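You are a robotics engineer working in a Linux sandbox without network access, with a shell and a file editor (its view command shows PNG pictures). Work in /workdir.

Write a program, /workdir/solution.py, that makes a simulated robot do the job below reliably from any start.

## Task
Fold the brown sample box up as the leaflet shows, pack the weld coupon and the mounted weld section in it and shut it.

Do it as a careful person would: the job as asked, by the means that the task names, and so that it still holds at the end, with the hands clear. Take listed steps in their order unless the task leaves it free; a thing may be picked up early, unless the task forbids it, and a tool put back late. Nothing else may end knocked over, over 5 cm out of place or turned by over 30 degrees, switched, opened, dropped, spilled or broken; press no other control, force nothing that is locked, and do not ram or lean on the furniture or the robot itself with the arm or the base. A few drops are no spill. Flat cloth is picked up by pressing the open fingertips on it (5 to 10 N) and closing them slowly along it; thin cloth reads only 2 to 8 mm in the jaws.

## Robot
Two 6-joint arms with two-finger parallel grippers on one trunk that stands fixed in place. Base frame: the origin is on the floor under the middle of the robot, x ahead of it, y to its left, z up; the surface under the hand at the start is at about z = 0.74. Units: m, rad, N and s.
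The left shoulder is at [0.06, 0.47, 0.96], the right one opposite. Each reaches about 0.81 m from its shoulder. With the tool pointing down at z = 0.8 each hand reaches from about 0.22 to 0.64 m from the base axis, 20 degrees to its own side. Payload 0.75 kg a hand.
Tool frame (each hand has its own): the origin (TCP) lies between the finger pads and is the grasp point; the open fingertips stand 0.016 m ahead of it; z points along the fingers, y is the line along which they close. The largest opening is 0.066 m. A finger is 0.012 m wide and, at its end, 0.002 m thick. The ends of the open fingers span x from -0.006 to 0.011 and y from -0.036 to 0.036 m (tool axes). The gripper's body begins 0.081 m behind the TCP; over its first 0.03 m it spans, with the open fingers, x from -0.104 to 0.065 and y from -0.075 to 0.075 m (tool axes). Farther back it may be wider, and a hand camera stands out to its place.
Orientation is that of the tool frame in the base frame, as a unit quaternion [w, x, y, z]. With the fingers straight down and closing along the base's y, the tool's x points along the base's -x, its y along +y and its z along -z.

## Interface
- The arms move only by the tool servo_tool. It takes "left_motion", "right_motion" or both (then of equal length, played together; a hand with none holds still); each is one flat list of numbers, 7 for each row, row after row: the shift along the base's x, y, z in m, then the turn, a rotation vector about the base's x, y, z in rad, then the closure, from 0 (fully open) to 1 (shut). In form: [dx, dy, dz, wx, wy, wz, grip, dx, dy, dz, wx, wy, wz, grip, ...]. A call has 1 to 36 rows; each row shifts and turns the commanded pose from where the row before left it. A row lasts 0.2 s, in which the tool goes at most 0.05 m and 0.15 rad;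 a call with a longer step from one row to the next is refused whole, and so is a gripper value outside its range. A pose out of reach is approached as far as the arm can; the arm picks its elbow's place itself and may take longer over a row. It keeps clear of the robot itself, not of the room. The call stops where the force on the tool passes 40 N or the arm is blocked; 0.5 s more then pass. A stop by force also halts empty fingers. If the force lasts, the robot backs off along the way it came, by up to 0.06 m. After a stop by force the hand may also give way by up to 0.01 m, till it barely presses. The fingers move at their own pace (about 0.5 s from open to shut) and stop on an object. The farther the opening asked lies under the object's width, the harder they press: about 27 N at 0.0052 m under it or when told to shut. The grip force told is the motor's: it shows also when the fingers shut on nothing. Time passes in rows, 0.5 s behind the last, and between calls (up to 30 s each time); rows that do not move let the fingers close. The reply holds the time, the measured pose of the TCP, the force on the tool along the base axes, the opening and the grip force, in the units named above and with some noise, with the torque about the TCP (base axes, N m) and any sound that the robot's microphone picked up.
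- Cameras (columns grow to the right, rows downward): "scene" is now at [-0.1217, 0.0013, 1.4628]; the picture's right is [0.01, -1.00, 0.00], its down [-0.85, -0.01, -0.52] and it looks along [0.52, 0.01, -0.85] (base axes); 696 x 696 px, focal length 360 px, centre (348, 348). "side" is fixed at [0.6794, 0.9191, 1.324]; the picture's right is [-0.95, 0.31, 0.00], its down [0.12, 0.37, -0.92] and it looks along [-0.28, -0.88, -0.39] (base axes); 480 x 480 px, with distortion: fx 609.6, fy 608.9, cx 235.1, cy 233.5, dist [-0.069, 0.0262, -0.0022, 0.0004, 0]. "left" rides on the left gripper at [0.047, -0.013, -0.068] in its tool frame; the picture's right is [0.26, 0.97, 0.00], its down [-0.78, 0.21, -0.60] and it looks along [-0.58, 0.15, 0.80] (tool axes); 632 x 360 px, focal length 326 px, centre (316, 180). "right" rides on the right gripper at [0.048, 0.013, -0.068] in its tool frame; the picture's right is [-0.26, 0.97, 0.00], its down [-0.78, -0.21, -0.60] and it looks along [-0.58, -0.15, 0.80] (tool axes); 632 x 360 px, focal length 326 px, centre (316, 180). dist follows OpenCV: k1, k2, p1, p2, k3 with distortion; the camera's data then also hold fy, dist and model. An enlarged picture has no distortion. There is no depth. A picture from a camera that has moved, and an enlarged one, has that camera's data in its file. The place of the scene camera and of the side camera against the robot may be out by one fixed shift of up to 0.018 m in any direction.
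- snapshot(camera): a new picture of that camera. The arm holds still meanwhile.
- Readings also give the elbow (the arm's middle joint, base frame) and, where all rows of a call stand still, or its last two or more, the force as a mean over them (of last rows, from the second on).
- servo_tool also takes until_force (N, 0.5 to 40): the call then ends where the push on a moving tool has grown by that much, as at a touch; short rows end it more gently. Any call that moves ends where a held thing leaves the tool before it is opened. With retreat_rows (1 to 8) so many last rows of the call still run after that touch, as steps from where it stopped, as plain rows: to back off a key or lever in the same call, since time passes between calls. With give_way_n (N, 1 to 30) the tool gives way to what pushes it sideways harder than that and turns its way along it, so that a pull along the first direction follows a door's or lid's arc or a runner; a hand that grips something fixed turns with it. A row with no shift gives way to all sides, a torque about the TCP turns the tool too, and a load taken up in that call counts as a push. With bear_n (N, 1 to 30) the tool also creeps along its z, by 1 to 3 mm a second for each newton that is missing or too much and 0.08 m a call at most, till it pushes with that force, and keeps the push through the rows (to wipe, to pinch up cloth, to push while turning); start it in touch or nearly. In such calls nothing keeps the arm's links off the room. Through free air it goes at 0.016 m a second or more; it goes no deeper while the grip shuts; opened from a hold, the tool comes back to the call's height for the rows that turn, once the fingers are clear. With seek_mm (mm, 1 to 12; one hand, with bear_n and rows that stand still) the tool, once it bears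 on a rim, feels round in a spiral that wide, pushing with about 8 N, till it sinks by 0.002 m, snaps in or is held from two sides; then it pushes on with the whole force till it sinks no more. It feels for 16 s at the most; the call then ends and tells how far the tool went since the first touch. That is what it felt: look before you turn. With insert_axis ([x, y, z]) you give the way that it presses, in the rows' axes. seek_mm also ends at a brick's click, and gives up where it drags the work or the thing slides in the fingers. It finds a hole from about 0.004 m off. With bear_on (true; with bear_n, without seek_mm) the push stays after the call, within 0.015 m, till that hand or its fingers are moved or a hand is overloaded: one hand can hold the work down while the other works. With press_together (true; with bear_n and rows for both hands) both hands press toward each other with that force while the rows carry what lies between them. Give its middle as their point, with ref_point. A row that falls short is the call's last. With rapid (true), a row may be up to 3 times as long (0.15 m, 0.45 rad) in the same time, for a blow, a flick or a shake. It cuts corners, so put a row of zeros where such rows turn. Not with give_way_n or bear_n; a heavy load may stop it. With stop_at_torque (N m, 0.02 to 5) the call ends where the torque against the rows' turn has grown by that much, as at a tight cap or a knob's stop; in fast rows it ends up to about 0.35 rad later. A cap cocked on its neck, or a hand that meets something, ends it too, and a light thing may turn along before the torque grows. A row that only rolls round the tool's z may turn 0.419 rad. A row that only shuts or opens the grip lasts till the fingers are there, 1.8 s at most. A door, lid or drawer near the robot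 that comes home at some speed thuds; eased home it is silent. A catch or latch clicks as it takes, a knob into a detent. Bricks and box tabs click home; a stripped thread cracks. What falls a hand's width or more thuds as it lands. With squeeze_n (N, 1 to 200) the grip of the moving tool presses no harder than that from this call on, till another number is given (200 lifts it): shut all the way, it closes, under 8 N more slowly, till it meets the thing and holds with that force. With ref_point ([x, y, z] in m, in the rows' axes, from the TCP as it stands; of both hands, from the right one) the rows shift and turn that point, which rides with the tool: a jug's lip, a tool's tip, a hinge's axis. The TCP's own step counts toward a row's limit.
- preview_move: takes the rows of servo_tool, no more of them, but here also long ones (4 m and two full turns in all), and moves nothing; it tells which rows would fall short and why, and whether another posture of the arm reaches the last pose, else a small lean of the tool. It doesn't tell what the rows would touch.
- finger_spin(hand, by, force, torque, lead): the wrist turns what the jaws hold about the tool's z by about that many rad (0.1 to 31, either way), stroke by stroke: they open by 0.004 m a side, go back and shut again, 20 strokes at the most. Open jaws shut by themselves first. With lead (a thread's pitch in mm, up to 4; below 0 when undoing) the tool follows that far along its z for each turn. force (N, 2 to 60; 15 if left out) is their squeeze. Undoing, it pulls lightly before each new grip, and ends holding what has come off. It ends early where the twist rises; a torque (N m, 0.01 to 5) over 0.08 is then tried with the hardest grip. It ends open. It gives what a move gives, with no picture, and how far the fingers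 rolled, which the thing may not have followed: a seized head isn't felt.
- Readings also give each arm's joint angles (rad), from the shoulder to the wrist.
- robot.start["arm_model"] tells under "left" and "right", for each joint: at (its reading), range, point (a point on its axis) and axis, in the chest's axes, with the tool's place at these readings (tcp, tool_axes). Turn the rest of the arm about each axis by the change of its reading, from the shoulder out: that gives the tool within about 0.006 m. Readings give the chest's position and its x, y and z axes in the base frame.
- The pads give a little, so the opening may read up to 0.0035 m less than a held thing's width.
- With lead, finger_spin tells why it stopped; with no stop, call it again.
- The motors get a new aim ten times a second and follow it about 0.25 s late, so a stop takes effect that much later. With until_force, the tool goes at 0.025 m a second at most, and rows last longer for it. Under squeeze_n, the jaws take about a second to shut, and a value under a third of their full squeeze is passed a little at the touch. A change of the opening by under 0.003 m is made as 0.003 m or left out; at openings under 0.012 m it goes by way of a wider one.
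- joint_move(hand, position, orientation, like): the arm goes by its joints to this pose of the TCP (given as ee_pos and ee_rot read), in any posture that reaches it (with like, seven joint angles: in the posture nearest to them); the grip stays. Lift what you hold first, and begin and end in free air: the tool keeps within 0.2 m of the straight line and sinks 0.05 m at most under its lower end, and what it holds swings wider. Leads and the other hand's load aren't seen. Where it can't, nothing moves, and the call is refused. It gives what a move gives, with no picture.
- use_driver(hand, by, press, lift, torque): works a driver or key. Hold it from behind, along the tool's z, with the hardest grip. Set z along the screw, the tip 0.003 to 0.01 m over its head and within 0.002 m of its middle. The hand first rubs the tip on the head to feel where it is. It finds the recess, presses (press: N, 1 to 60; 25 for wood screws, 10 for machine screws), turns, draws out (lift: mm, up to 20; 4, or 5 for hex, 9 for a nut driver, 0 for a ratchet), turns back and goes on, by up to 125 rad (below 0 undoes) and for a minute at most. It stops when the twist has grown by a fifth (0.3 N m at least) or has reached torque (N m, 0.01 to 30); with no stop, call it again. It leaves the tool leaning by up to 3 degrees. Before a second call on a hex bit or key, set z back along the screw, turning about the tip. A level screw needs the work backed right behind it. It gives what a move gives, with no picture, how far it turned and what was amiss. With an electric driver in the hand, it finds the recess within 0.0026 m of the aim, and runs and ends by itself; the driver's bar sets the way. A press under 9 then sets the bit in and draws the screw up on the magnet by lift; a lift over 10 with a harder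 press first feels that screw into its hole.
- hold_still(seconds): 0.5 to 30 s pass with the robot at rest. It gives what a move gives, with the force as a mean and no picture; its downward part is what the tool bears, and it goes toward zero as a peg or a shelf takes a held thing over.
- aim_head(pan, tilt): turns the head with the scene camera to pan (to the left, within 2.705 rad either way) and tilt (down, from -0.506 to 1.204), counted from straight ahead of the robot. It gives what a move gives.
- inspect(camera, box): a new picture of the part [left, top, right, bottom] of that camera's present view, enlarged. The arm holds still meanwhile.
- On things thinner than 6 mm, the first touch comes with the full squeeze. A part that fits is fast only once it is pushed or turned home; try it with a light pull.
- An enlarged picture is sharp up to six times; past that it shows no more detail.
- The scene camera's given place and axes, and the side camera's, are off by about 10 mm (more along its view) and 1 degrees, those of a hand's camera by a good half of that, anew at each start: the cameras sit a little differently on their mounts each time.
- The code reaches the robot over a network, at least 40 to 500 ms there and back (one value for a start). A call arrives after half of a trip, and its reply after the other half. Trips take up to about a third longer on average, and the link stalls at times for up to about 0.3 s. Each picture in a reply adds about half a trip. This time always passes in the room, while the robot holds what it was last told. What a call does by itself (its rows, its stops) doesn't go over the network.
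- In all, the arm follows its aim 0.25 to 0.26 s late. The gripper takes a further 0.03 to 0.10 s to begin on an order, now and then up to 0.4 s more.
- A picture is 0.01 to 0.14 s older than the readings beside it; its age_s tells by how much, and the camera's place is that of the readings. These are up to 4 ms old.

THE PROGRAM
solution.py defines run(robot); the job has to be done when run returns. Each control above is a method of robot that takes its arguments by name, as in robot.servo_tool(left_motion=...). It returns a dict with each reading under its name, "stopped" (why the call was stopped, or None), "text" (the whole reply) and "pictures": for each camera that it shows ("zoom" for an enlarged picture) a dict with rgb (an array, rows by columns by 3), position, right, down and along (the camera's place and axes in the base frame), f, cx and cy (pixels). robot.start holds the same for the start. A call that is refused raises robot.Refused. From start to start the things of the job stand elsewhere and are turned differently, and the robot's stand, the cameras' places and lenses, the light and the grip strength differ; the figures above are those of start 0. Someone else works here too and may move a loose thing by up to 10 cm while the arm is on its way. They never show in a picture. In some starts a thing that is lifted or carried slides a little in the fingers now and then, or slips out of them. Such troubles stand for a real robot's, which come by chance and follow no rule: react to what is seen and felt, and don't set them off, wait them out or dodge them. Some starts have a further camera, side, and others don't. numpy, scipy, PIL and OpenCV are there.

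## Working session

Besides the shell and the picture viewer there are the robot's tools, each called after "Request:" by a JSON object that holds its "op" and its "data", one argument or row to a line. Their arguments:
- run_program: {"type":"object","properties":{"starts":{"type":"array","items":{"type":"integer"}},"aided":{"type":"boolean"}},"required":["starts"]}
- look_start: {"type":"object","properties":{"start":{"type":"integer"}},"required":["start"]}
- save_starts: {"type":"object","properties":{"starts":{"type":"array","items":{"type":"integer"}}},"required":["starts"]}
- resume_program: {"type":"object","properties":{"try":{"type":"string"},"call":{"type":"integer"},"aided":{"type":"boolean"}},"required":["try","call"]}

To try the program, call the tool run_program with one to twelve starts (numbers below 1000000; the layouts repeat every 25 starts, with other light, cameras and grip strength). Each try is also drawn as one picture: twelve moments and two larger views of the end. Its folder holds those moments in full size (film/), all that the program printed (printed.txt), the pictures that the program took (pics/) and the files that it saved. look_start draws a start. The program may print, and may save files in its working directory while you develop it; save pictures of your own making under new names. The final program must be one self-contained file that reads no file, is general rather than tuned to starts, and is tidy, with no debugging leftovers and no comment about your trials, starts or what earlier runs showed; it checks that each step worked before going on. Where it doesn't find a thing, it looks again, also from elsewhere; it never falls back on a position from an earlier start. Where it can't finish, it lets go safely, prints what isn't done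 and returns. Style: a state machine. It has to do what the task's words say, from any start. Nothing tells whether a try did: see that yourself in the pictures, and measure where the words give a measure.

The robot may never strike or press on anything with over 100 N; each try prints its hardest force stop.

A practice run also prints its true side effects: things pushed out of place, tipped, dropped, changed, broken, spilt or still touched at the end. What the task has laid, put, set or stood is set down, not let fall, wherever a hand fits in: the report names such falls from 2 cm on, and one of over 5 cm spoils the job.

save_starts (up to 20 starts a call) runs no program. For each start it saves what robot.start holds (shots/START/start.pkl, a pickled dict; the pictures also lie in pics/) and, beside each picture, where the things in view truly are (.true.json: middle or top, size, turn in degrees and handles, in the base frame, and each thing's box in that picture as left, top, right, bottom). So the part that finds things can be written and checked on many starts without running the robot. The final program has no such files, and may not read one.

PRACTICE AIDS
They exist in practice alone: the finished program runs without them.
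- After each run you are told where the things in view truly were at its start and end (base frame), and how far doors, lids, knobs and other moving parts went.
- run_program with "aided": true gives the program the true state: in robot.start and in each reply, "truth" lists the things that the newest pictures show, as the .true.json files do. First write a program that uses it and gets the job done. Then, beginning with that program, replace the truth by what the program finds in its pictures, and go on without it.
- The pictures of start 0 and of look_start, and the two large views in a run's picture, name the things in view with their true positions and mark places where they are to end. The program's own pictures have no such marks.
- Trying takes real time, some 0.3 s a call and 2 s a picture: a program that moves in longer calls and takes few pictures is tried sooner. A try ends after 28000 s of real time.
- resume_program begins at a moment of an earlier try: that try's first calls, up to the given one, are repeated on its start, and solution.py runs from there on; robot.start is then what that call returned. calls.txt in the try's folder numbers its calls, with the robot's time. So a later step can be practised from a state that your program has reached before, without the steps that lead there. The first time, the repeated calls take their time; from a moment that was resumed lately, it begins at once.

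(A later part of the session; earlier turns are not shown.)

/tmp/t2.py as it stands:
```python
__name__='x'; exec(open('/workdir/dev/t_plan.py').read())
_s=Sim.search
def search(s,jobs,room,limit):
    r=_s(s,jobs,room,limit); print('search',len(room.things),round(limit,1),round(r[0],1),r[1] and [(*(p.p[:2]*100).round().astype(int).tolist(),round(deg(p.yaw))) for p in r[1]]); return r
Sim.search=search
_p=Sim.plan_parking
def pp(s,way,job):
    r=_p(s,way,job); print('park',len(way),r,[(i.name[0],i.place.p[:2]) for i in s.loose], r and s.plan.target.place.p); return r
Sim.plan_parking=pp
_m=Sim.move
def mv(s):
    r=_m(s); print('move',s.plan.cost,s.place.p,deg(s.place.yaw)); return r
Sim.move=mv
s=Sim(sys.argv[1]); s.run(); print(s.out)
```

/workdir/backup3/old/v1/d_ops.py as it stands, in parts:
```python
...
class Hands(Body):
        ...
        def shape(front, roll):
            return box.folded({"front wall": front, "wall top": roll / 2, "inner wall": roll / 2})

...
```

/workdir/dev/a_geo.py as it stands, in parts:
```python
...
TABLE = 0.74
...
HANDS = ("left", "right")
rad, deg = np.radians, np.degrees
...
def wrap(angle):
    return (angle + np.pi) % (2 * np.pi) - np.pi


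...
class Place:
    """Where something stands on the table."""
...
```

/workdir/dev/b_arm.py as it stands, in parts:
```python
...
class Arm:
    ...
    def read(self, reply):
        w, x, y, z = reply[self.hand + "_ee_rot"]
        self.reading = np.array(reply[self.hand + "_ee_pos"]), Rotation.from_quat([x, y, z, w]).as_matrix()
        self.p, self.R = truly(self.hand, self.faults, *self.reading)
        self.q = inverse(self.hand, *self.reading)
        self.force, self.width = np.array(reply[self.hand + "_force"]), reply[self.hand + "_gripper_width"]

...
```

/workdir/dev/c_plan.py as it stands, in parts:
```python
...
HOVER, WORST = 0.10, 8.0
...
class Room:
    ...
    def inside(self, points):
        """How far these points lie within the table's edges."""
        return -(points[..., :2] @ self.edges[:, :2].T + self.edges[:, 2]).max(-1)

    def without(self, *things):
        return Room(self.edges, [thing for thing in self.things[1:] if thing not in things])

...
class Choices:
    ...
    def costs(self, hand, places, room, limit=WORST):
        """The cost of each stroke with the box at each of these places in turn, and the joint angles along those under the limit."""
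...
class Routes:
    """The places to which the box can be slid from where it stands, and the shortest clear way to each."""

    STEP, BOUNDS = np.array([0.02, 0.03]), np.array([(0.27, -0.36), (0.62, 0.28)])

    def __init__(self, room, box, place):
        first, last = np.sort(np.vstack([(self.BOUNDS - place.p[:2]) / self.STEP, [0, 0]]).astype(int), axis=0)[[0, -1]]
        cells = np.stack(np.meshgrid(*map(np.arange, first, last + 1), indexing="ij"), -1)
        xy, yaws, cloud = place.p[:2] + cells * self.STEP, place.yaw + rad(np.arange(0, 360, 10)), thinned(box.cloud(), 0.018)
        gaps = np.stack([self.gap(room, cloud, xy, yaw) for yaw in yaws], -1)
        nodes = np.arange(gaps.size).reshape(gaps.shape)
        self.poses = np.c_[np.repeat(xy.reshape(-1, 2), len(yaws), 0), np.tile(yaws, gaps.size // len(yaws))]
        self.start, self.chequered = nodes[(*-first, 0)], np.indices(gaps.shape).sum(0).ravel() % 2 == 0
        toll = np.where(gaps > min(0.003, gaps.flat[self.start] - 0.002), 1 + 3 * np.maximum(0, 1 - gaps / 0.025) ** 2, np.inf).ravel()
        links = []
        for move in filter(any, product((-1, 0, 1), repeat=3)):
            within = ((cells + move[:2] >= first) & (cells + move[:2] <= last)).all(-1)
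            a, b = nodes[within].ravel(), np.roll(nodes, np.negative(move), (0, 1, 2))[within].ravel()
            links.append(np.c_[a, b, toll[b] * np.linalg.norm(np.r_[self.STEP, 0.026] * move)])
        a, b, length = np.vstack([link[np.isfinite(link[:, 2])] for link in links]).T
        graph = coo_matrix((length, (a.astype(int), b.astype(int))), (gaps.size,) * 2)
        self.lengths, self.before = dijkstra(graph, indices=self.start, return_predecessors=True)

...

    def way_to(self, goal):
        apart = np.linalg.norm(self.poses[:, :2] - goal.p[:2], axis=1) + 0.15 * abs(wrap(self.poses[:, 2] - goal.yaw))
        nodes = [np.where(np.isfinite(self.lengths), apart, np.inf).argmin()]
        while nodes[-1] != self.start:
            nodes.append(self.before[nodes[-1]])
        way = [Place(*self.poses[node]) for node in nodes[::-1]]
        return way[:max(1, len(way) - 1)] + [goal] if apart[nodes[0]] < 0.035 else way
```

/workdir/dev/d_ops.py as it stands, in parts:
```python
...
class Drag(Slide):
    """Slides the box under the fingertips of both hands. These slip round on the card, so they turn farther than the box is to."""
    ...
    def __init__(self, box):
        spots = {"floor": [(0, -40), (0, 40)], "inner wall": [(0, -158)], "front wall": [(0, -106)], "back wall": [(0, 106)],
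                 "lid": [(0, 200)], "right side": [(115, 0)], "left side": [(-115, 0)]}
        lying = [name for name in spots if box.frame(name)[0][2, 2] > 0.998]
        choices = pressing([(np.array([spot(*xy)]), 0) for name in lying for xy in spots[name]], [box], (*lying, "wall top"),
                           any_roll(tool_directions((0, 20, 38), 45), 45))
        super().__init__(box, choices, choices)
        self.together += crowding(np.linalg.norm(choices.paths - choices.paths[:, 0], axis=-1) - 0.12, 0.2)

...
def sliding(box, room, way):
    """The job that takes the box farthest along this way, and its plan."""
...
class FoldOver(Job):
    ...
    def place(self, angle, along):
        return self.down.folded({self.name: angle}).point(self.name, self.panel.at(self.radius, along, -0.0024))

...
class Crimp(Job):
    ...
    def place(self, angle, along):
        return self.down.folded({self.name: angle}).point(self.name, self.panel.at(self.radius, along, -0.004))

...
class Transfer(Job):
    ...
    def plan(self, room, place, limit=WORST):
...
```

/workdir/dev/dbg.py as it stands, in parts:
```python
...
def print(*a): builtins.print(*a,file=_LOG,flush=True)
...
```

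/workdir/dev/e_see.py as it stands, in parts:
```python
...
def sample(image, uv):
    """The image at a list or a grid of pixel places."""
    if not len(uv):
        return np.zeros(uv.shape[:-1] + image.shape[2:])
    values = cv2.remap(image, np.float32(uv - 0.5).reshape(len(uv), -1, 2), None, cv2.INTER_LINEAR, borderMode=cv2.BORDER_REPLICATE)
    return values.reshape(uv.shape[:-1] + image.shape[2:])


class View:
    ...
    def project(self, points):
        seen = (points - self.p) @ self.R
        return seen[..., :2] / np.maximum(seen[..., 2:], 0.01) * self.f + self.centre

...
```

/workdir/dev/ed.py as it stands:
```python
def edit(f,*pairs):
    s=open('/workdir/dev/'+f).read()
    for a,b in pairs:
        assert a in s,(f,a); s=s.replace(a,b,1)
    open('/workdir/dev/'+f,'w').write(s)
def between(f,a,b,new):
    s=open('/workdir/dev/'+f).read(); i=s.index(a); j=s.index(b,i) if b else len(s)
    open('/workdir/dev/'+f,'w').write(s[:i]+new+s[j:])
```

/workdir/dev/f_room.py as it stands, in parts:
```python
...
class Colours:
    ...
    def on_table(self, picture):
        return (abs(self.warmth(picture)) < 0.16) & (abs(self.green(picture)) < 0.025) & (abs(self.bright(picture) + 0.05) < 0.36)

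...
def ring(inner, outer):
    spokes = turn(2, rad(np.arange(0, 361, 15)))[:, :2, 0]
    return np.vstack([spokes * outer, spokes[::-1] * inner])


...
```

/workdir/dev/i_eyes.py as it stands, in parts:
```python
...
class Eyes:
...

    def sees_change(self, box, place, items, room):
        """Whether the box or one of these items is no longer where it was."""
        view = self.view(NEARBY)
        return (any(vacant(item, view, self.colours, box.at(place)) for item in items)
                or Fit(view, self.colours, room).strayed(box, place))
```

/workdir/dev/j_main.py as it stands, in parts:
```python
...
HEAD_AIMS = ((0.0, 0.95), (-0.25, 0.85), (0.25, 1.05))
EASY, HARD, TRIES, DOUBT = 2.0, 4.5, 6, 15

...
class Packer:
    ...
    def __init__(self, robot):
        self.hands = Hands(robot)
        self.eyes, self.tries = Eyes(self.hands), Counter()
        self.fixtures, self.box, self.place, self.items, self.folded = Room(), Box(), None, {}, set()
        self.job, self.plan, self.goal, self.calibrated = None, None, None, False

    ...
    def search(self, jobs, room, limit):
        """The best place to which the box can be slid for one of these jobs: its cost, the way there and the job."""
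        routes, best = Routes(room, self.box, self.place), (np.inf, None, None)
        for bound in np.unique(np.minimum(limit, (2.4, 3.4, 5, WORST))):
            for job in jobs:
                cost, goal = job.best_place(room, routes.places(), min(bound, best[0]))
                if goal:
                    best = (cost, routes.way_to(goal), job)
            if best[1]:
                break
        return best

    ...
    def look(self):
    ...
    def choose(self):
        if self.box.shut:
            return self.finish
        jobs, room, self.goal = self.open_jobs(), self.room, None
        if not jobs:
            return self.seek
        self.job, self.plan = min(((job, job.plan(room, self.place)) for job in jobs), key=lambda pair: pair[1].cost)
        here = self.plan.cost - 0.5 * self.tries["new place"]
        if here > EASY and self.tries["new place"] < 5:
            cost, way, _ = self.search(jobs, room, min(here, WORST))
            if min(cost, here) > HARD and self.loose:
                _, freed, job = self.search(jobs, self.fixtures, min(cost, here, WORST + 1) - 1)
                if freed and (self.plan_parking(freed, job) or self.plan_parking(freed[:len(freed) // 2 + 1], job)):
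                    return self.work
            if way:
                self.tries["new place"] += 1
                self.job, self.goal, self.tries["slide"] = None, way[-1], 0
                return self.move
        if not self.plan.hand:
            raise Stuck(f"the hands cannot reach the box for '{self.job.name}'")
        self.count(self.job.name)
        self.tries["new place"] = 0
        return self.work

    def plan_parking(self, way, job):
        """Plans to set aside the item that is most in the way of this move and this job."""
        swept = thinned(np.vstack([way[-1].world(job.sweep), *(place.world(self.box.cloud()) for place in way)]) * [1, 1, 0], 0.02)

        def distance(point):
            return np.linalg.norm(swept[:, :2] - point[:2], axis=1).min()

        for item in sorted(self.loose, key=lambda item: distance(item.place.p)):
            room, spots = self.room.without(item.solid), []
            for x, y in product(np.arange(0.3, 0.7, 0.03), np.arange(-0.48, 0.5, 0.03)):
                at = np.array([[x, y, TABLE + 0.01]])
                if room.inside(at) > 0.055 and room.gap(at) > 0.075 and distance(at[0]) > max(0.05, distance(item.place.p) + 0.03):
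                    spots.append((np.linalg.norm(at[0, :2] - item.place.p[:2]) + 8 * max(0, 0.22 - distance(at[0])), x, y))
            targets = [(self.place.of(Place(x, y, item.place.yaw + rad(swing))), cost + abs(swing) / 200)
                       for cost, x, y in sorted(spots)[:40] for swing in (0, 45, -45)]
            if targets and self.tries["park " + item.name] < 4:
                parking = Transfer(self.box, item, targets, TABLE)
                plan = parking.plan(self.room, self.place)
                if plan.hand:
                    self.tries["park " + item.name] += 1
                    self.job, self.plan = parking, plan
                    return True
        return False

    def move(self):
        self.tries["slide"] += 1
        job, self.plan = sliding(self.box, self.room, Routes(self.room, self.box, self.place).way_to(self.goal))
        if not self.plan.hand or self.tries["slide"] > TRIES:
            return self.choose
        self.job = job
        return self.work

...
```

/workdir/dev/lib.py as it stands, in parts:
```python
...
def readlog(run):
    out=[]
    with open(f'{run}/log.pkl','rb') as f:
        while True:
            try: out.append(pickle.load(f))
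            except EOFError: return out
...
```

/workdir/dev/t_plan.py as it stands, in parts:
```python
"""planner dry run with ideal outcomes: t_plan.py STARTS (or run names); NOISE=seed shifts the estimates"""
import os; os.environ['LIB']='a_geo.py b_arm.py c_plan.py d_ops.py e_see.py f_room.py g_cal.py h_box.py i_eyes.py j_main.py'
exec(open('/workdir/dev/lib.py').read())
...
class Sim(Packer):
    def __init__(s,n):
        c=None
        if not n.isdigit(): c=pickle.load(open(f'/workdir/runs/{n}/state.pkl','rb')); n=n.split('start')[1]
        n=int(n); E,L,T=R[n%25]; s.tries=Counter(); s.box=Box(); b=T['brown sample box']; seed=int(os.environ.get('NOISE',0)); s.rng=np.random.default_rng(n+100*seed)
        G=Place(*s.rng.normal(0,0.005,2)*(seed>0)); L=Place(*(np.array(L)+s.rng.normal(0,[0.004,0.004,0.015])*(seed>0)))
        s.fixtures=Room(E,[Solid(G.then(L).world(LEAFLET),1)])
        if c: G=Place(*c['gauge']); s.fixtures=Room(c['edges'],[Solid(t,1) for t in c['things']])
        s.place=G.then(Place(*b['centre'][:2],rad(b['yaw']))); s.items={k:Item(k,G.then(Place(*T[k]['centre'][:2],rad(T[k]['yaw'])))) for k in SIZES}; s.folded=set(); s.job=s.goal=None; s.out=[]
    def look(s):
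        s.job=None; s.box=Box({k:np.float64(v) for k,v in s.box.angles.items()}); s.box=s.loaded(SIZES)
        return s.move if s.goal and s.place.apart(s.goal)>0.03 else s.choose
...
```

```bash
cd /workdir/dev; cat >> /tmp/t2.py <<'EOF'
j=Drag(s.box); room=s.room; way=Routes(room,s.box,s.place).way_to(Place(.6,.02,rad(148)))
for ps in ([way[0]],[way[1]],way[:2]):
    print(j.plan(room,*ps,limit=30).cost)
    for h in HANDS:
        c=j.workers.costs(h,ps,room,30)[0].reshape(-1,8); print(h,c.min(0))
EOF
NOISE=1 python3 /tmp/t2.py 0 | tail -9
```

```text
2.4096701759325923
left [  inf   inf   inf   inf   inf   inf 1.612   inf]
right [0.   0.   0.09 0.09 0.   0.   0.   0.09]
2.993753466735501
left [  inf   inf   inf   inf   inf   inf 2.196   inf]
right [0.    0.    0.541 0.09  0.    0.    0.09  0.016]
inf
left [inf inf inf inf inf inf inf inf]
right [0.    0.    1.315 0.09  0.    0.    0.09  0.09 ]
```

```bash
cd /workdir/dev; python3 - <<'EOF'
from ed import *
edit('d_ops.py',('''        spots = {"floor": [(0, -40), (0, 40)], "inner wall": [(0, -158)], "front wall": [(0, -106)], "back wall": [(0, 106)],
                 "lid": [(0, 200)], "right side": [(115, 0)], "left side": [(-115, 0)]}
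''','''        spots = {"floor": [(0, -40), (0, 40)], "inner wall": [(-60, -158), (60, -158)], "front wall": [(0, -106)], "back wall": [(0, 106)],
                 "lid": [(0, 200)], "right side": [(115, -55), (115, 40)], "left side": [(-115, -55), (-115, 40)]}
'''))
EOF
NOISE=1 python3 /tmp/t2.py 0 2>&1| cut -c1-250 | head -20 & NOISE=3 python3 t_plan.py 0 ; wait
```

```text
search 4 8.0 inf None
search 2 8.0 1.7 [(43, -22, 137), (43, -19, 137), (41, -16, 147), (39, -13, 157), (37, -10, 167), (35, -7, 177), (33, -4, 187), (33, -1, 187)]
park 8 True [('m', array([0.378, 0.006])), ('w', array([0.426, 0.089]))] [0.6  0.33 0.  ]
search 4 8.0 3.2 [(43, -22, 137), (45, -19, 487), (47, -16, 487), (49, -16, 487), (51, -13, 487), (53, -13, 487), (55, -10, 487), (57, -7, 137), (59, -4, 137), (61, -1, 137), (61, 2, 147), (61, 5, 147), (61, 8, 157)]
move 5.798021016829284 [ 0.426 -0.22   0.   ] 137.0
move 1.9335583569692245 [ 0.483 -0.158  0.   ] 487.8078400729184
move 0.343057440662752 [ 0.599 -0.009  0.   ] 500.3780971097173
search 4 8.0 2.4 [(61, 8, 159), (61, 5, 159), (61, 2, 509), (59, -1, 509), (59, -4, 499), (57, -7, 489)]
move 3.5834690367071538 [0.608 0.08  0.   ] 159.01020487159
search 4 8.0 4.8 [(57, -7, 488), (59, -7, 838), (61, -7, 828), (61, -4, 818), (61, -4, 808), (61, -4, 798), (61, -4, 788), (61, -1, 778), (61, 2, 768), (59, 5, 768)]
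search 2 3.8 2.2 [(57, -7, 488), (57, -7, 838), (57, -7, 828), (57, -4, 818), (57, -4, 808), (55, -1, 798), (53, 2, 788)]
park 7 True [('m', array([0.378, 0.006])), ('w', array([0.6 , 0.33]))] [0.57 0.21 0.  ]
search 4 8.0 2.2 [(57, -7, 488), (57, -7, 838), (57, -7, 828), (57, -4, 818), (57, -4, 808), (55, -1, 798), (53, 2, 788)]
move 1.0874733062375994 [ 0.57  -0.074  0.   ] 488.22053413731425
move 1.683327018464328 [ 0.568 -0.075  0.   ] 826.0076549181636
search 4 8.0 1.5 [(53, 1, 788), (51, 1, 1138), (49, 1, 1128), (47, -2, 1118)]
move 0.0 [0.532 0.012 0.   ] 787.9557181912959
search 4 8.0 1.4 [(47, -2, 1117), (45, -5, 1467), (43, -8, 1457), (41, -11, 1447), (39, -11, 1447)]
move 0.0 [ 0.468 -0.016  0.   ] 1117.2645345125009
search 4 8.0 1.5 [(39, -11, 1448), (39, -8, 1448), (39, -5, 1448), (39, -2, 1448), (39, 1, 1448)]
0 43s PARK-sec:0.9 D3(51,-14,126) D3(55,-7,126) lid:2.2 D4(51,-14,136) Rs:2.5 PARK-cou:1.1 C2(53,-8,94) C0(53,1,67) Ls:0.9 C0(47,-2,36) Lfe:0.6 C0(41,-10,7) Rfe:0.4 fw:0.7 roll:0.3 C0(41,-1,17) Rbe:0.7 C0(42,-5,166) Lbe:0.5 C0(48,4,136) Lw:0.6 flap:1.2 C0(58,-2,97) Rw:0.8 C0(54,-8,37) bw:2.9 C0(43,7,35) sec:0.2 cou:0.0 C0(41,4,14) shut:0.0
```

```bash
cd /workdir/dev; python3 - <<'EOF'
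from ed import *
edit('j_main.py',("EASY, HARD, TRIES, DOUBT = 2.0, 4.5, 6, 15","EASY, HARD, TRIES, DOUBT = 2.0, 3.0, 6, 15"),
('''        for item in sorted(self.loose, key=lambda item: distance(item.place.p)):
            room, spots = self.room.without(item.solid), []
            for x, y in product(np.arange(0.3, 0.7, 0.03), np.arange(-0.48, 0.5, 0.03)):
''','''        bare = self.eyes.bare_table(np.array(list(product(np.arange(0.3, 0.7, 0.03), np.arange(-0.48, 0.5, 0.03)))))
        for item in sorted(self.loose, key=lambda item: distance(item.place.p)):
            room, spots = self.room.without(item.solid), []
            for x, y in bare:
'''),
('''            if min(cost, here) > HARD and self.loose:
                _, freed, job = self.search(jobs, self.fixtures, min(cost, here, WORST + 1) - 1)
''','''            cost = np.inf if self.barred else min(cost, here)
            if cost > HARD and self.loose:
                _, freed, job = self.search(jobs, self.fixtures, min(cost - 1, WORST))
'''),
('''        job, self.plan = sliding(self.box, self.room, Routes(self.room, self.box, self.place).way_to(self.goal))
        if not self.plan.hand or self.tries["slide"] > TRIES:
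            return self.choose
''','''        way = Routes(self.room, self.box, self.place, self.barred).way_to(self.goal)
        job, self.plan = sliding(self.box, self.room, way)
        if not self.plan.hand:
            self.barred += way[1:2]
        if not self.plan.hand or self.tries["slide"] > TRIES:
            return self.choose
'''),
("routes, best = Routes(room, self.box, self.place), (np.inf, None, None)","routes, best = Routes(room, self.box, self.place, self.barred), (np.inf, None, None)"),
('''        self.tries["new place"] = 0
''','''        self.tries["new place"], self.barred = 0, []
'''),
('self.tries["new place"] < 5','self.tries["new place"] < 8'),
("self.job, self.plan, self.goal, self.calibrated = None, None, None, False","self.job, self.plan, self.goal, self.barred, self.calibrated = None, None, None, [], False"))
edit('c_plan.py',('''"""The places to which the box can be slid from where it stands, and the shortest clear way to each."""''','''"""The places to which the box can be slid from where it stands, and the shortest way to each that is clear and not barred."""'''),
("def __init__(self, room, box, place):\n        first","def __init__(self, room, box, place, barred):\n        first"),
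("        links = []\n","        for place in barred:\n            toll[self.apart(place) < 0.028] = np.inf\n        links = []\n"),
('''    def way_to(self, goal):
        apart = np.linalg.norm(self.poses[:, :2] - goal.p[:2], axis=1) + 0.15 * abs(wrap(self.poses[:, 2] - goal.yaw))
''','''    def apart(self, place):
        return np.linalg.norm(self.poses[:, :2] - place.p[:2], axis=1) + 0.15 * abs(wrap(self.poses[:, 2] - place.yaw))

    def way_to(self, goal):
        apart = self.apart(goal)
'''))
edit('i_eyes.py',('''    def sees_change(''','''    def bare_table(self, spots):
        """Those of these spots round which the last overview shows nothing but table."""
        around = spots[:, None] + ring(0.02, 0.05)
        uv = self.overview.project(np.dstack([around, np.full(around.shape[:2], TABLE)]))
        return spots[sample(np.float32(self.colours.on_table(self.overview)) * (1 - self.overview.hidden), uv).mean(1) > 0.92]

    def sees_change('''))
edit('t_plan.py',("s.folded=set();","s.folded=set(); s.barred=[]; s.eyes=s;"),("    def look(s):","    def bare_table(s,spots): return spots[s.fixtures.inside(spots)>0.05]\n    def look(s):"))
EOF
cat x_truth.py x_fake.py; sed -n 1,80p h_box.py | head -5; sed -n 305,412p d_ops.py
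```

```text
def find_box(s,before,after,way,room):
    r=s.robot; s.view(np.vstack([way[-1].world(b.cloud()) for b in (before,after)]),0.05); n=r.n; s.view(NEARBY)
    keep('box',n=n,before=before.angles,after=after.angles,way=[tup(p) for p in way],T=dict(r.T))
    print('  look',r.n,r.news())
    return Box({**after.angles,**r.angles()}),s.gauge.then(r.place())
def find_items(s,box,place,room,known):
    r=s.robot; out={}
    for n in SIZES:
        t=r.T[n]; P=s.gauge.then(Place(*t['centre'][:2],rad(t['yaw']))); out[n]=Item(n,P,TABLE+CARD*bool(abs(place.local(P.p)).max()<0.08))
        if n not in known or known[n].place.apart(P)>0.004: s.view(out[n].corners,0.05); keep('item',n=r.n,name=n,T=dict(r.T))
        if n not in known or known[n].place.apart(P)>0.004: print('  item',n,pl(P),t['tilt'],pl(known[n].place) if n in known else '')
    return out
def sees_change(s,box,place,loose,room):
    r=s.robot; s.view(NEARBY); keep('hover',n=r.n,angles=box.angles,place=tup(place),T=dict(r.T))
    moved=s.gauge.then(r.place()).apart(place)>0.005 or any(np.linalg.norm(s.gauge.world(np.array(r.T[i.name]['centre']))[:2]-i.place.p[:2])>0.005 for i in loose)
    if moved: print('  MOVED',r.n)
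    return moved
Eyes.find_box,Eyes.find_items,Eyes.sees_change=find_box,find_items,sees_change

def _fcal(s,room):
    first,x=s.sight_blank(); s.hands.work_at(Place(*x[:3]),Box(),room)
    for h in HANDS:
        for q in viewpoints(h,Place(*x[:3]),room): s.hands.travel({h:(q,0.0)}); print('  vp',h,_ints(deg(q)),_ints(forward(h,q)[0]*1000))
        s.hands.home(h)
    return s.robot.place()
Eyes.calibrate=_fcal
_w2=Packer.work
def _fwork(s):
    j=s.job; p=s.plan; n=_w2(s); r=s.hands.robot; T=r.r.s['truth']; inv={v:k for k,v in TN.items()}
    T[:]=[t for t in T if 'now' not in t]+[{'name':'brown sample box '+inv.get(k,k),'now':a,'pivot':[9,9,9]} for k,a in j.outcome.angles.items()]
    for t in T:
        if t['name']=='brown sample box': t['centre'][:2]=j.way[-1].p[:2]; t['yaw']=deg(j.way[-1].yaw)
        if t['name']==j.name: t['centre'][:2]=p.target.place.p[:2]; t['yaw']=deg(p.target.place.yaw)
        elif t['name'] in s.items and s.items[t['name']].base>TABLE: P=j.way[-1].then(j.way[0].of(s.items[t['name']].place)); t['centre'][:2]=P.p[:2]; t['yaw']=deg(P.yaw)
    return n
Packer.work=_fwork
Transfer.holds=lambda s,a: True


# ---------------------------------------------------------------- fitting the folded box to a picture

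TRAY = ("front wall", "wall top", "inner wall", "right side", "left side", "right front ear", "left front ear")
        self.name, self.top, self.hold = name, top, hold
        panel = self.panel = PANELS[name]
        self.on_lid, lid = panel.parent == "lid", box.angles["lid"] + box.angles["back wall"]
        whole_front = name == "front wall"
        length = 0.0997 if whole_front else panel.length
        self.radius, self.down = length - 0.013, box.rocked(lid) if self.on_lid else box
        tilt = deg(np.arcsin(0.026 / abs(panel.at(length, panel.rim)[1] - PANELS["lid"].hinge[1])))
        rocked = box.rocked(np.clip(lid - tilt if self.on_lid else tilt + FLEX, 0, lid))
        angles = np.linspace(0, top, 5)[1:]
        boxes = [rocked, rocked] + [self.down.folded({name: a}) for a in angles]
        workers = []
        for along in panel.rim + np.array([0, -0.18, 0.18]) * panel.width:
            under = np.array([self.down.point(panel.parent, panel.at(d, along, -CARD / 2)) for d in (length + 0.012, self.radius)])
            arc = [self.place(a, along) for a in angles]
            for R, side, lean, cost in ramp_orientations(panel.axis, -panel.out, 18 if whole_front else 28):
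                workers.append(Stroke(R, side, 0.0, [*(under + UP * overhang(R, side, 0)), *arc],
                                      cost + ((along - panel.rim) / 0.06) ** 2, lean=lean, along=along))
        touched = (name, "inner wall", *(n for n, p in PANELS.items() if p.parent == name))
        routes = []
        for a in (0.015, -0.03):
            for b in (-0.035, 0, 0.035):
                at = PANELS[panel.parent].corners.mean(0) + UP * CARD / 2 + panel.out * a + panel.axis * b
                first = at if self.on_lid else flat(0, 205)
                routes.append((np.array([box.point("lid", first), rocked.point("lid", first), self.down.point(panel.parent, at)]),
                               ((a - 0.015) / 0.07) ** 2 + (b / 0.07) ** 2))
        super().__init__(box.creased(name, top), Choices(workers, boxes, touched), pressing(routes, [box, rocked, boxes[-1]]),
                         (([0, 1, -2], slice(None)), (slice(0, -2), [2])))

    def place(self, angle, along):
        return self.down.folded({self.name: angle}).point(self.name, self.panel.at(self.radius, along, -0.0024))

    def perform(self, hands, hand, worker, holder):
        helper, out = other(hand), self.panel.out
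        hands.move({helper: [dict(to=holder.path[0] + UP * 0.012), dict(to=holder.path[1], step=0.008)]})
        hands.settle(helper, tries=1)
        hands.touch({hand: worker.path[0]})
        level = UP * (hands.arms[hand].tip[2] - worker.path[0][2])
        outside, under = worker.path[:2] + level
        hands.move({hand: [dict(to=outside + UP * 0.002, heading=UP), dict(to=under + UP * 0.002, step=0.008)]})
        hands.settle(hand, within=0.0015, tries=1)
        hands.move({hand: [dict(to=under, push=-6 * UP, rows=2)]})
        if not self.on_lid:
            hands.move({helper: [dict(to=holder.path[0], step=0.008), dict(to=holder.path[0] + UP * 0.035),
                                 dict(to=holder.path[2] + UP * 0.07)]})
        hands.press(helper, holder.path[2], 26)

        def waypoint(angle, load):
            normal = rad(max(angle, 85 - worker.lean))
            force = load * CREASE * self.panel.width / self.radius
            return dict(to=self.place(angle, worker.along) + level, push=force * (UP * np.cos(normal) - out * np.sin(normal)), rows=2)

        hands.sweep(hand, waypoint, np.linspace(0, self.top, 8), self.hold, self.top * 0.45)
        hands.let_go(hand, by=out * 0.02)
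        hands.let_go(helper, by=holder.path[0] - holder.path[2] + UP * 0.01 if self.on_lid else UP * 0.02)


class FoldEar(Job):
    """Pinches the ear of a standing side and turns it round its crease, into the box."""

    GRIP = 0.5

    def __init__(self, box, name, top):
        self.name, panel = name, PANELS[name]
        inward, along = -PANELS[panel.parent].out, -panel.out
        self.angles = np.linspace(box.angles[name], top, 9)
        boxes = [box] + [box.folded({panel.parent: 88, name: a}) for a in self.angles]
        middle = panel.at(0.039) + inward * 0.0005
        path = [b.point(name, middle) for b in boxes]
        frames = np.array([b.frame(name)[0] for b in boxes])
        workers = [Stroke(frames @ frame(inward + panel.out * np.tan(rad(skew)), side * UP), 0, [self.GRIP] + [1.0] * len(self.angles),
                          path, (skew / 20) ** 2) for skew in (0, 10, -10, 20, -20) for side in (-1, 1)]
        routes = [(np.array([inward * x + along * y + spot(0, 0)]), (x / 0.12) ** 2 + (y / 0.15) ** 2)
                  for x in (0, 0.045) for y in (-0.02, 0.02, 0.06)]
        super().__init__(box.creased(name, top).folded({panel.parent: 88}),
                         Choices(workers, boxes, (name, panel.parent)), pressing(routes, boxes[-1:]))

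    def perform(self, hands, hand, worker, holder):
        hands.press(other(hand), holder.path[0], 14)
        hands.pinch(hand, worker.path[0])
        way = [dict(to=to, R=R) for to, R in zip(worker.path[1:], worker.turns[1:])]
        hands.move({hand: way})
        hands.wait(4)
        back = [w for w, angle in zip(way, self.angles) if angle > 0.5 * self.angles[-1]]
        hands.move({hand: back[::-1] + [dict(grip=self.GRIP, rows=2)]})
        hands.let_go(*HANDS)


class RollFront(Job):
    """Pushes the front wall upright, rolls the inner wall over the ears and pinches it home."""

    name, GRIP = "inner wall", 0.15
    # The leading fingertip's y and z and the opening, in mm; the push inward and downward, in N.
    ROLL = ((-78, 66, 56, 6, 1), (-68, 62, 56, 7, 4), (-57, 58, 56, 6, 6), (-51, 45, 56, 3, 7), (-46, 40, 36, 6, 9), (-48, 28, 33, 4, 9))

    def __init__(self, box):
        panel, now = PANELS["inner wall"], box.angles["wall top"] + box.angles["inner wall"]
        rising = [box.folded({"front wall": a}) for a in np.linspace(min(box.angles["front wall"] + 25, 80), 90, 3)]
        pushed = panel.at(np.interp(now, (5, 30), (0.024, 0.006)), 0, -CARD / 2)
        arc = np.array([b.point("inner wall", pushed) for b in rising])
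        edge = box.point("inner wall", panel.at(panel.length))
        start = np.array([0, box.cloud()[:, 1].min() - 0.022, min(edge[2] - 0.02, arc[0, 2])])
        path = np.array([start, *arc, *(spot(0, y, z) for y, z, *_ in self.ROLL[2:4])])
        workers = [Stroke(frame(turn(1, rad(skew)) @ -UP, np.array([0.0, side, 0.0])), side, self.GRIP, path + [x, 0, 0],
                          (skew / 25) ** 2 + (x / 0.04) ** 2) for x in (-0.02, 0, 0.02) for skew in (0, 14, -14, 28, -28) for side in (-1, 1)]
        routes = [(np.array([spot(x, y)]), (x / 80) ** 2 + ((y - 50) / 80) ** 2) for x in (-30, 0, 30) for y in (50, 100)]
        boxes = [box, *rising, *(rising[-1].folded({"wall top": top, "inner wall": 14}) for top in (65, 92))]
        front = ("front wall", "wall top", "inner wall", "right front ear", "left front ear")
        super().__init__(box.folded(dict.fromkeys((*front, "right side", "left side"), 90)),
```

```bash
cd /workdir/dev; grep -A26 "do 105" ../runs/055_start11/out.txt | tail -18 | cut -c1-200; grep -h -A1 "RaiseLid" ../runs/05[0-3]*/out.txt ../runs/048*/out.txt | grep "do " | cut -c1-150; python3 - <<'EOF'
import sys; sys.argv=['x']
exec(open('/workdir/dev/lib.py').read())
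L=readlog('/workdir/runs/055_start11')
for n in (94,95,96,97,124,125,126,127):
    d=L[n]; print(n,d['time_s'],[(t['name'][17:],t.get('now')) for t in d.get('truth',[]) if 'lid' in t['name']], d['right_force'])
EOF
(for s in 1 2; do NOISE=$s python3 t_plan.py 0 9 20 17 14; done > /tmp/sim1.txt 2>&1 &)
```

```text
115 press l[-4 105 5] e[-4 2 0] F[1 1 22]  
116 touch r[-2 334 8] e[-2 4 0] F[-1 0 2]  
117 settle r[1 332 7] e[1 2 -1] F[0 1 2]  
118 touch r[0 331 2] e[0 1 -1] F[2 2 1]  
119 touch r[0 332 0] e[0 1 1] F[2 4 7]  
120 touch r[0 331 0] e[0 1 3] F[5 8 18]  
121 meet_edge r[0 331 0] e[0 1 0] F[0 1 -3]  
122 meet_edge r[0 329 0] e[0 -1 0] F[5 8 11] | l[-4 105 5] e[-4 2 0] F[0 -1 21]  
123 meet_edge r[0 329 0] e[0 1 0] F[6 10 10] | l[-4 105 5] e[-4 2 0] F[2 -2 21]  
124 meet_edge r[3 323 0] e[2 -5 0] F[3 4 2] | l[-4 105 5] e[-4 2 0] F[-3 0 23]  
125 meet_edge r[2 322 0] e[2 1 0] F[5 13 8] | l[-4 105 5] e[-4 2 0] F[0 -5 23]  
126 meet_edge r[2 322 0] e[2 1 0] F[7 16 8] | l[-4 105 5] e[-4 2 0] F[-2 -3 25]  
127 perform r[2 233 163] e[0 1 0] F[5 11 8] lid=57.1 fl=4.6 
128 perform   
129 perform r[2 231 165] e[0 -1 1] F[-4 -4 -1] | l[-4 105 5] e[-4 2 0] F[1 0 22] lid=44.1 fl=1.2 
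130 let_go r[1 283 185] e[-1 3 0] F[-5 -5 -1] lid=22.5 
131 let_go l[-3 106 24] e[0 0 -1] F[-6 6 -4]  
132 leave r[2 284 185] e[0 3 1] F[-2 -3 -1] | l[-4 106 120] e[0 1 0] F[-4 4 -2]  
  do 3 t=668 cpu=1 RaiseLid lid 0.4 (451,-4,153)  r dir-90 tilt12 q[35 11 131 12 28 51] | l dir120 tilt42 q[-51 59 63 -48 31 19] |
  do 69 t=124 cpu=8 RaiseLid lid 0.5 (344,-78,324)  l dir-40 tilt18 q[-29 46 79 -19 44 17] | r dir120 tilt30 q[48 47 82 35 31 120] |
  do 84 t=177 cpu=9 RaiseLid lid 0.9 (440,-17,174)  r dir-90 tilt12 q[19 27 116 20 33 8] | l dir120 tilt30 q[-60 60 56 -5 35 -137] |
  do 83 t=187 cpu=9 RaiseLid lid 0.2 (333,-5,187)  r dir-90 tilt12 q[23 24 123 22 32 -3] | l dir90 tilt30 q[-60 56 64 -21 34 -112] |
  do 69 t=138 cpu=8 RaiseLid lid 0.3 (418,5,165)  r dir-90 tilt12 q[29 21 129 23 23 24] | l dir120 tilt30 q[-56 57 61 -17 34 -116] |
  do 99 t=192 cpu=8 RaiseLid lid 0.2 (417,7,165)  r dir-90 tilt12 q[29 18 129 20 26 27] | l dir120 tilt30 q[-56 57 62 -17 34 -115] |
  do 143 t=276 cpu=16 RaiseLid lid 0.2 (357,-2,193)  r dir-90 tilt12 q[21 31 108 18 41 -7] | l dir90 tilt30 q[-57 58 60 -17 35 -119] |
  do 67 t=131 cpu=11 RaiseLid lid 0.5 (343,-78,324)  l dir-40 tilt18 q[-30 46 79 -19 44 17] | r dir120 tilt30 q[48 47 82 35 31 120] |
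  do 82 t=153 cpu=12 RaiseLid lid 0.5 (381,-4,199)  r dir-90 tilt12 q[19 38 94 16 49 -10] | l dir90 tilt30 q[-56 61 53 -13 38 -126] |
  do 108 t=190 cpu=12 RaiseLid lid 0.4 (380,-3,199)  r dir-90 tilt12 q[19 37 93 16 50 -10] | l dir90 tilt30 q[-56 61 54 -13 37 -126] |
  do 67 t=138 cpu=11 RaiseLid lid 0.2 (485,46,161)  r dir-90 tilt12 q[32 28 115 16 29 38] | l dir120 tilt30 q[-48 59 58 -24 40 -100] |
  do 98 t=199 cpu=12 RaiseLid lid 0.2 (484,47,161)  r dir-90 tilt12 q[32 25 115 14 32 39] | l dir120 tilt30 q[-48 58 59 -24 39 -100] |
94 177.9 [('lid flap', -0.0), ('lid', 0.0), ('left lid wing', 0.0), ('right lid wing', 0.0)] [-0.4, -2.6, 1.2]
95 179.3 [('lid flap', -0.0), ('lid', 0.0), ('left lid wing', 0.0), ('right lid wing', 0.0)] [-3.1, -7.5, 1.1]
96 180.6 [('lid flap', -0.0), ('lid', -0.0), ('left lid wing', 0.0), ('right lid wing', 0.0)] [-7.4, -11.0, 2.5]
97 184.4 [('lid', 0.1), ('right lid wing', 0.0), ('left lid wing', 0.0), ('lid flap', 0.1)] [-4.3, -3.3, -0.8]
124 233.5 [('lid flap', 0.0), ('lid', -0.0), ('left lid wing', 0.0), ('right lid wing', 0.0)] [-3.4, -3.0, 2.0]
125 234.9 [('lid flap', 0.0), ('lid', -0.0), ('left lid wing', 0.1), ('right lid wing', 0.0)] [-8.2, -11.4, 8.1]
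126 236.4 [('lid flap', 0.0), ('lid', 0.0), ('left lid wing', 0.1), ('right lid wing', 0.0)] [-10.8, -14.1, 7.5]
127 240.2 [('lid flap', 4.6), ('lid', 57.1), ('right lid wing', 0.0), ('left lid wing', 0.1)] [-7.5, -9.7, 8.3]
```

```bash
cd /workdir/runs; for f in 048*/out.txt 05[0-5]*/out.txt; do awk -v F=$f '/do .*RaiseLid/{on=1;buf=""} on&&/ touch /{t=$3" "$4" "$5" "$6" "$7" "$8" "$9" "$10" "$11} on&&/meet_edge/{buf=buf" | "$3" "$4" "$5" "$9" "$10" "$11} on&&/perform/{print F, ($0~/lid=/?"OK  ":"FAIL"), t, buf, "=>",$3,$4,$5,$9,$10,$11; on=0}' $f; done | cut -c1-330
```

```text
048_start14/out.txt OK   r[2 330 -1] e[2 0 3] F[9 2 16]  | r[1 330 -1] F[0 -1 -2] | r[0 326 0] F[2 1 2] | r[1 323 0] F[4 3 2] | r[0 323 0] F[3 5 2] | r[0 323 0] F[4 6 3] | r[0 322 -1] F[7 9 3] => r[0 317 45] F[1 8 -3]
048_start15/out.txt OK   l[0 332 1] e[0 1 3] F[-7 0 7]  | l[0 331 2] F[8 1 -3] | l[0 327 1] F[3 1 -2] | l[0 327 1] F[6 4 -2] | l[0 326 1] F[5 5 -1] | l[0 326 1] F[4 8 -1] | l[0 326 1] F[1 10 -1] => l[0 320 47] F[0 9 -4]
048_start2/out.txt OK   r[0 331 -1] e[0 0 3] F[8 0 11]  | r[0 331 0] F[0 0 -2] | r[-2 325 0] F[1 0 0] | r[-1 321 0] F[1 2 1] | r[-1 321 0] F[0 4 1] | r[-2 320 0] F[5 7 1] | r[-2 320 1] F[4 8 1] => r[-2 315 46] F[2 8 -2]
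048_start2/out.txt OK   r[0 330 -1] e[0 0 2] F[6 0 8]  | r[0 331 0] F[2 -1 -2] | r[-1 326 0] F[1 -1 1] | r[0 322 0] F[3 1 1] | r[-1 321 0] F[3 5 1] | r[-1 321 0] F[3 6 2] | r[-1 321 0] F[1 9 2] => r[-1 314 44] F[2 8 -2]
048_start7/out.txt OK   r[0 331 -1] e[0 1 3] F[6 8 16]  | r[0 331 0] F[1 1 -2] | r[1 329 -1] F[4 6 6] | r[1 324 1] F[2 4 2] | r[1 322 0] F[4 9 6] | r[0 321 0] F[3 14 6] | r[0 321 0] F[6 17 9] => r[0 316 44] F[1 10 -2]
048_start7/out.txt FAIL l[-4 104 5] e[-4 1 7] F[5 -3 6]  => r[0 329 10] F[0 0 2]
050_start2/out.txt FAIL l[-3 105 5] e[-3 2 3] F[3 -1 4]  => r[2 324 41] F[0 -2 3]
053_start15/out.txt OK   l[-2 330 1] e[-2 -1 3] F[-6 -1 5]  | l[-1 330 1] F[7 1 -3] | l[-2 330 1] F[9 3 -1] | l[-3 327 1] F[8 3 -1] | l[-3 326 1] F[3 4 -2] | l[-3 326 1] F[6 8 -2] | l[-3 326 1] F[0 9 -2] => l[-6 237 164] F[3 4 2]
053_start17/out.txt OK   r[1 331 0] e[1 0 4] F[6 3 15]  | r[1 331 1] F[-2 -1 -3] | r[0 328 1] F[2 1 1] | r[1 323 1] F[4 2 2] | r[0 323 0] F[4 7 3] | r[-1 322 1] F[4 9 2] | r[-2 322 1] F[1 10 0] => r[-2 235 162] F[6 10 8]
053_start22/out.txt OK   r[3 331 0] e[3 1 4] F[9 4 17]  | r[3 332 1] F[-1 1 -3] | r[2 328 1] F[0 0 0] | r[4 323 0] F[1 1 1] | r[4 322 0] F[3 5 5] | r[4 321 0] F[5 7 3] | r[4 321 1] F[3 10 4] => r[4 234 162] F[4 7 6]
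053_start5/out.txt OK   r[-1 330 -1] e[-1 -1 3] F[3 5 21]  | r[-1 331 0] F[-1 -1 -3] | r[-1 330 0] F[5 6 6] | r[-1 330 -1] F[5 8 8] | r[-2 324 0] F[1 1 3] | r[-2 322 0] F[4 10 4] | r[-2 322 0] F[5 14 6] => r[1 229 157] F[3 4 0]
053_start5/out.txt FAIL l[-2 105 5] e[-2 2 6] F[6 -5 4]  => r[3 329 5] F[-1 0 2]
055_start11/out.txt FAIL r[1 332 0] e[1 1 3] F[3 6 14]  | r[1 332 0] F[-2 -2 -4] | r[2 330 1] F[2 3 2] | r[1 326 1] F[2 3 2] | r[0 322 1] F[0 3 1] | r[0 322 1] F[1 8 1] | r[0 322 1] F[4 13 2] => r[6 228 159] F[3 4 -1]
055_start11/out.txt OK   r[0 331 0] e[0 1 3] F[5 8 18]  | r[0 331 0] F[0 1 -3] | r[0 329 0] F[5 8 11] | r[0 329 0] F[6 10 10] | r[3 323 0] F[3 4 2] | r[2 322 0] F[5 13 8] | r[2 322 0] F[7 16 8] => r[2 233 163] F[5 11 8]
```

```bash
cd /workdir/runs; for f in 053*/out.txt 048_start7/out.txt; do echo $f; awk '/do .*RaiseLid/{on=1} on&&/perform|let_go|look|do /{print} /look/{on=0}' $f | cut -c1-150; done
```

```text
053_start15/out.txt
  do 69 t=124 cpu=8 RaiseLid lid 0.5 (344,-78,324)  l dir-40 tilt18 q[-29 46 79 -19 44 17] | r dir120 tilt30 q[48 47 82 35 31 120] |
90 perform l[-6 237 164] e[-3 2 -1] F[3 4 2] fl=3.0 lid=56.7 box=(341,-77,-36.0,0) 
91 perform   
92 perform l[-7 236 165] e[-3 1 0] F[1 0 0] | r[1 106 4] e[1 3 0] F[0 -2 28] fl=1.2 lid=22.0 
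93 let_go l[-8 285 180] e[-1 -1 -5] F[0 -1 -4]  
94 let_go r[2 103 24] e[0 -4 0] F[1 4 -4] box=(339,-80,-36.0,0) 
  look 98 fl=1.2 lid=22.4
053_start17/out.txt
  do 84 t=177 cpu=9 RaiseLid lid 0.9 (440,-17,174)  r dir-90 tilt12 q[19 27 116 20 33 8] | l dir120 tilt30 q[-60 60 56 -5 35 -137] |
106 perform r[-2 235 162] e[0 4 -2] F[6 10 8] lid=56.0 fl=4.0 box=(439,-12,176.0,0) 
107 perform   
108 perform r[-2 234 163] e[0 3 -2] F[-3 -2 -1] | l[43 105 5] e[-2 2 -1] F[-3 4 26] lid=21.7 fl=1.0 
109 let_go r[-2 284 182] e[0 1 -1] F[-5 -4 -1]  
110 let_go l[44 103 22] e[1 -2 -3] F[-2 3 -3] box=(438,-10,176.0,0) 
  look 114 lid=21.7 fl=1.0 box=(438,-10,176.0,0)
053_start22/out.txt
  do 83 t=187 cpu=9 RaiseLid lid 0.2 (333,-5,187)  r dir-90 tilt12 q[23 24 123 22 32 -3] | l dir90 tilt30 q[-60 56 64 -21 34 -112] |
103 perform r[4 234 162] e[0 3 -2] F[4 7 6] lid=56.6 fl=3.2 box=(338,-2,-173.0,0) 
104 perform   
105 perform r[4 233 164] e[1 2 0] F[-4 -2 -1] | l[-2 105 5] e[-2 2 -1] F[-4 8 22] lid=22.2 fl=1.2 
106 let_go r[4 282 185] e[-1 -1 1] F[-6 -3 -2]  
107 let_go l[-2 102 22] e[1 -3 -3] F[-1 2 -4] box=(337,0,-173.0,0) 
  look 111 lid=22.4 fl=1.2 box=(337,0,-173.0,0)
053_start5/out.txt
  do 69 t=138 cpu=8 RaiseLid lid 0.3 (418,5,165)  r dir-90 tilt12 q[29 21 129 23 23 24] | l dir120 tilt30 q[-56 57 61 -17 34 -116] |
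91 perform r[1 229 157] e[4 -3 -6] F[3 4 0] lid=4.0 
92 perform   
93 perform r[-3 232 162] e[-1 1 -2] F[-2 -4 -1] | l[-3 104 4] e[-3 1 0] F[-4 3 23]  
94 let_go r[-2 281 179] e[1 -2 -3] F[-3 -4 -1]  
95 let_go l[-2 103 19] e[2 -1 -5] F[-4 3 -4] box=(413,4,165.0,0) 
  look 99 lid=4.6 box=(413,4,165.0,0)
  do 99 t=192 cpu=8 RaiseLid lid 0.2 (417,7,165)  r dir-90 tilt12 q[29 18 129 20 26 27] | l dir120 tilt30 q[-56 57 62 -17 34 -115] |
110 perform r[3 329 5] e[3 -1 -2] F[-1 0 2]  
117 perform r[8 225 140] e[5 -1 -8] F[3 5 -1] lid=57.3 fl=2.7 
118 perform   
119 perform r[7 229 142] e[3 2 -6] F[0 -1 -3] | l[-1 105 4] e[-1 2 -1] F[1 -2 26]  
120 let_go r[7 276 160] e[0 -2 -2] F[-3 -4 -2] lid=23.4 fl=1.3 
121 let_go l[-1 105 23] e[1 0 -1] F[-7 6 -3]  
  look 125 lid=23.4 fl=1.3 box=(412,5,165.0,0)
048_start7/out.txt
  do 67 t=138 cpu=11 RaiseLid lid 0.2 (485,46,161)  r dir-90 tilt12 q[32 28 115 16 29 38] | l dir120 tilt30 q[-48 59 58 -24 40 -100] |
87 perform r[0 316 44] e[0 1 -4] F[1 10 -2] lid=12.8 fl=2.7 
88 perform r[0 299 91] e[0 2 -3] F[2 12 1] lid=27.2 fl=4.7 
89 perform r[7 261 129] e[7 -8 -4] F[3 5 0] lid=4.6 fl=0.7 
90 perform r[7 225 156] e[7 -5 -7] F[3 4 0]  
91 perform   
92 perform r[1 229 162] e[1 -1 -1] F[-4 -6 -2] | l[-2 104 4] e[-2 1 -1] F[-1 1 25]  
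93 let_go r[0 277 182] e[-1 -2 0] F[-2 -4 -1]  
94 let_go l[1 102 19] e[3 -2 -5] F[-3 1 -3] lid=5.5 box=(487,44,161.0,0) 
  look 98 lid=5.5 box=(487,44,161.0,0)
  do 98 t=199 cpu=12 RaiseLid lid 0.2 (484,47,161)  r dir-90 tilt12 q[32 25 115 14 32 39] | l dir120 tilt30 q[-48 58 59 -24 39 -100] |
108 perform r[0 329 10] e[0 -1 0] F[0 0 2]  
115 perform r[-1 309 48] e[0 1 -2] F[2 11 -2] lid=17.8 box=(486,45,161.0,0) 
116 perform r[0 283 89] e[0 -6 -1] F[-2 3 -3] lid=33.2 fl=2.9 
117 perform r[5 257 121] e[6 -5 -3] F[1 5 1] lid=45.6 
118 perform r[5 226 145] e[5 -2 -7] F[3 7 0] lid=57.5 
119 perform   
120 perform r[1 229 146] e[2 2 -6] F[0 -1 -3] | l[-4 103 4] e[-4 0 -1] F[-5 3 21]  
121 let_go r[2 278 165] e[1 -1 -1] F[-4 -5 -1] lid=23.4 fl=1.3 
122 let_go l[-4 104 23] e[0 0 -2] F[-8 4 -4] box=(485,46,161.0,0) 
  look 126 lid=23.3 fl=1.3 box=(485,46,161.0,0)
```

```bash
cd /workdir/dev; cat mont.py; ls ../runs/055_start0/pics/*.png | tail -9; python3 mont.py 3 420 $(ls ../runs/055_start0/pics/*.png | tail -8)
```

```text
import sys,cv2,numpy as np
def mont(files,cols,size=None,out='/tmp/a.png',label=True):
    I=[cv2.imread(f) if isinstance(f,str) else f for f in files]
    if size: I=[cv2.resize(i,(size,int(i.shape[0]*size/i.shape[1])),interpolation=cv2.INTER_AREA) for i in I]
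    H=max(i.shape[0] for i in I);W=max(i.shape[1] for i in I)
    rows=(len(I)+cols-1)//cols; M=np.zeros((H*rows,W*cols,3),np.uint8)
    for k,i in enumerate(I):
        i=i.copy()
        if label and isinstance(files[k],str): cv2.putText(i,files[k].split('/')[-1][:-4],(4,16),0,0.5,(0,255,255),1)
        M[k//cols*H:k//cols*H+i.shape[0],k%cols*W:k%cols*W+i.shape[1]]=i
    cv2.imwrite(out,M)
if __name__=='__main__': mont(sys.argv[3:],int(sys.argv[1]),int(sys.argv[2]))
../runs/055_start0/pics/087_zoom.png
../runs/055_start0/pics/090_left.png
../runs/055_start0/pics/094_left.png
../runs/055_start0/pics/097_left.png
../runs/055_start0/pics/101_left.png
../runs/055_start0/pics/106_right.png
../runs/055_start0/pics/109_right.png
../runs/055_start0/pics/113_right.png
../runs/055_start0/pics/116_right.png
```

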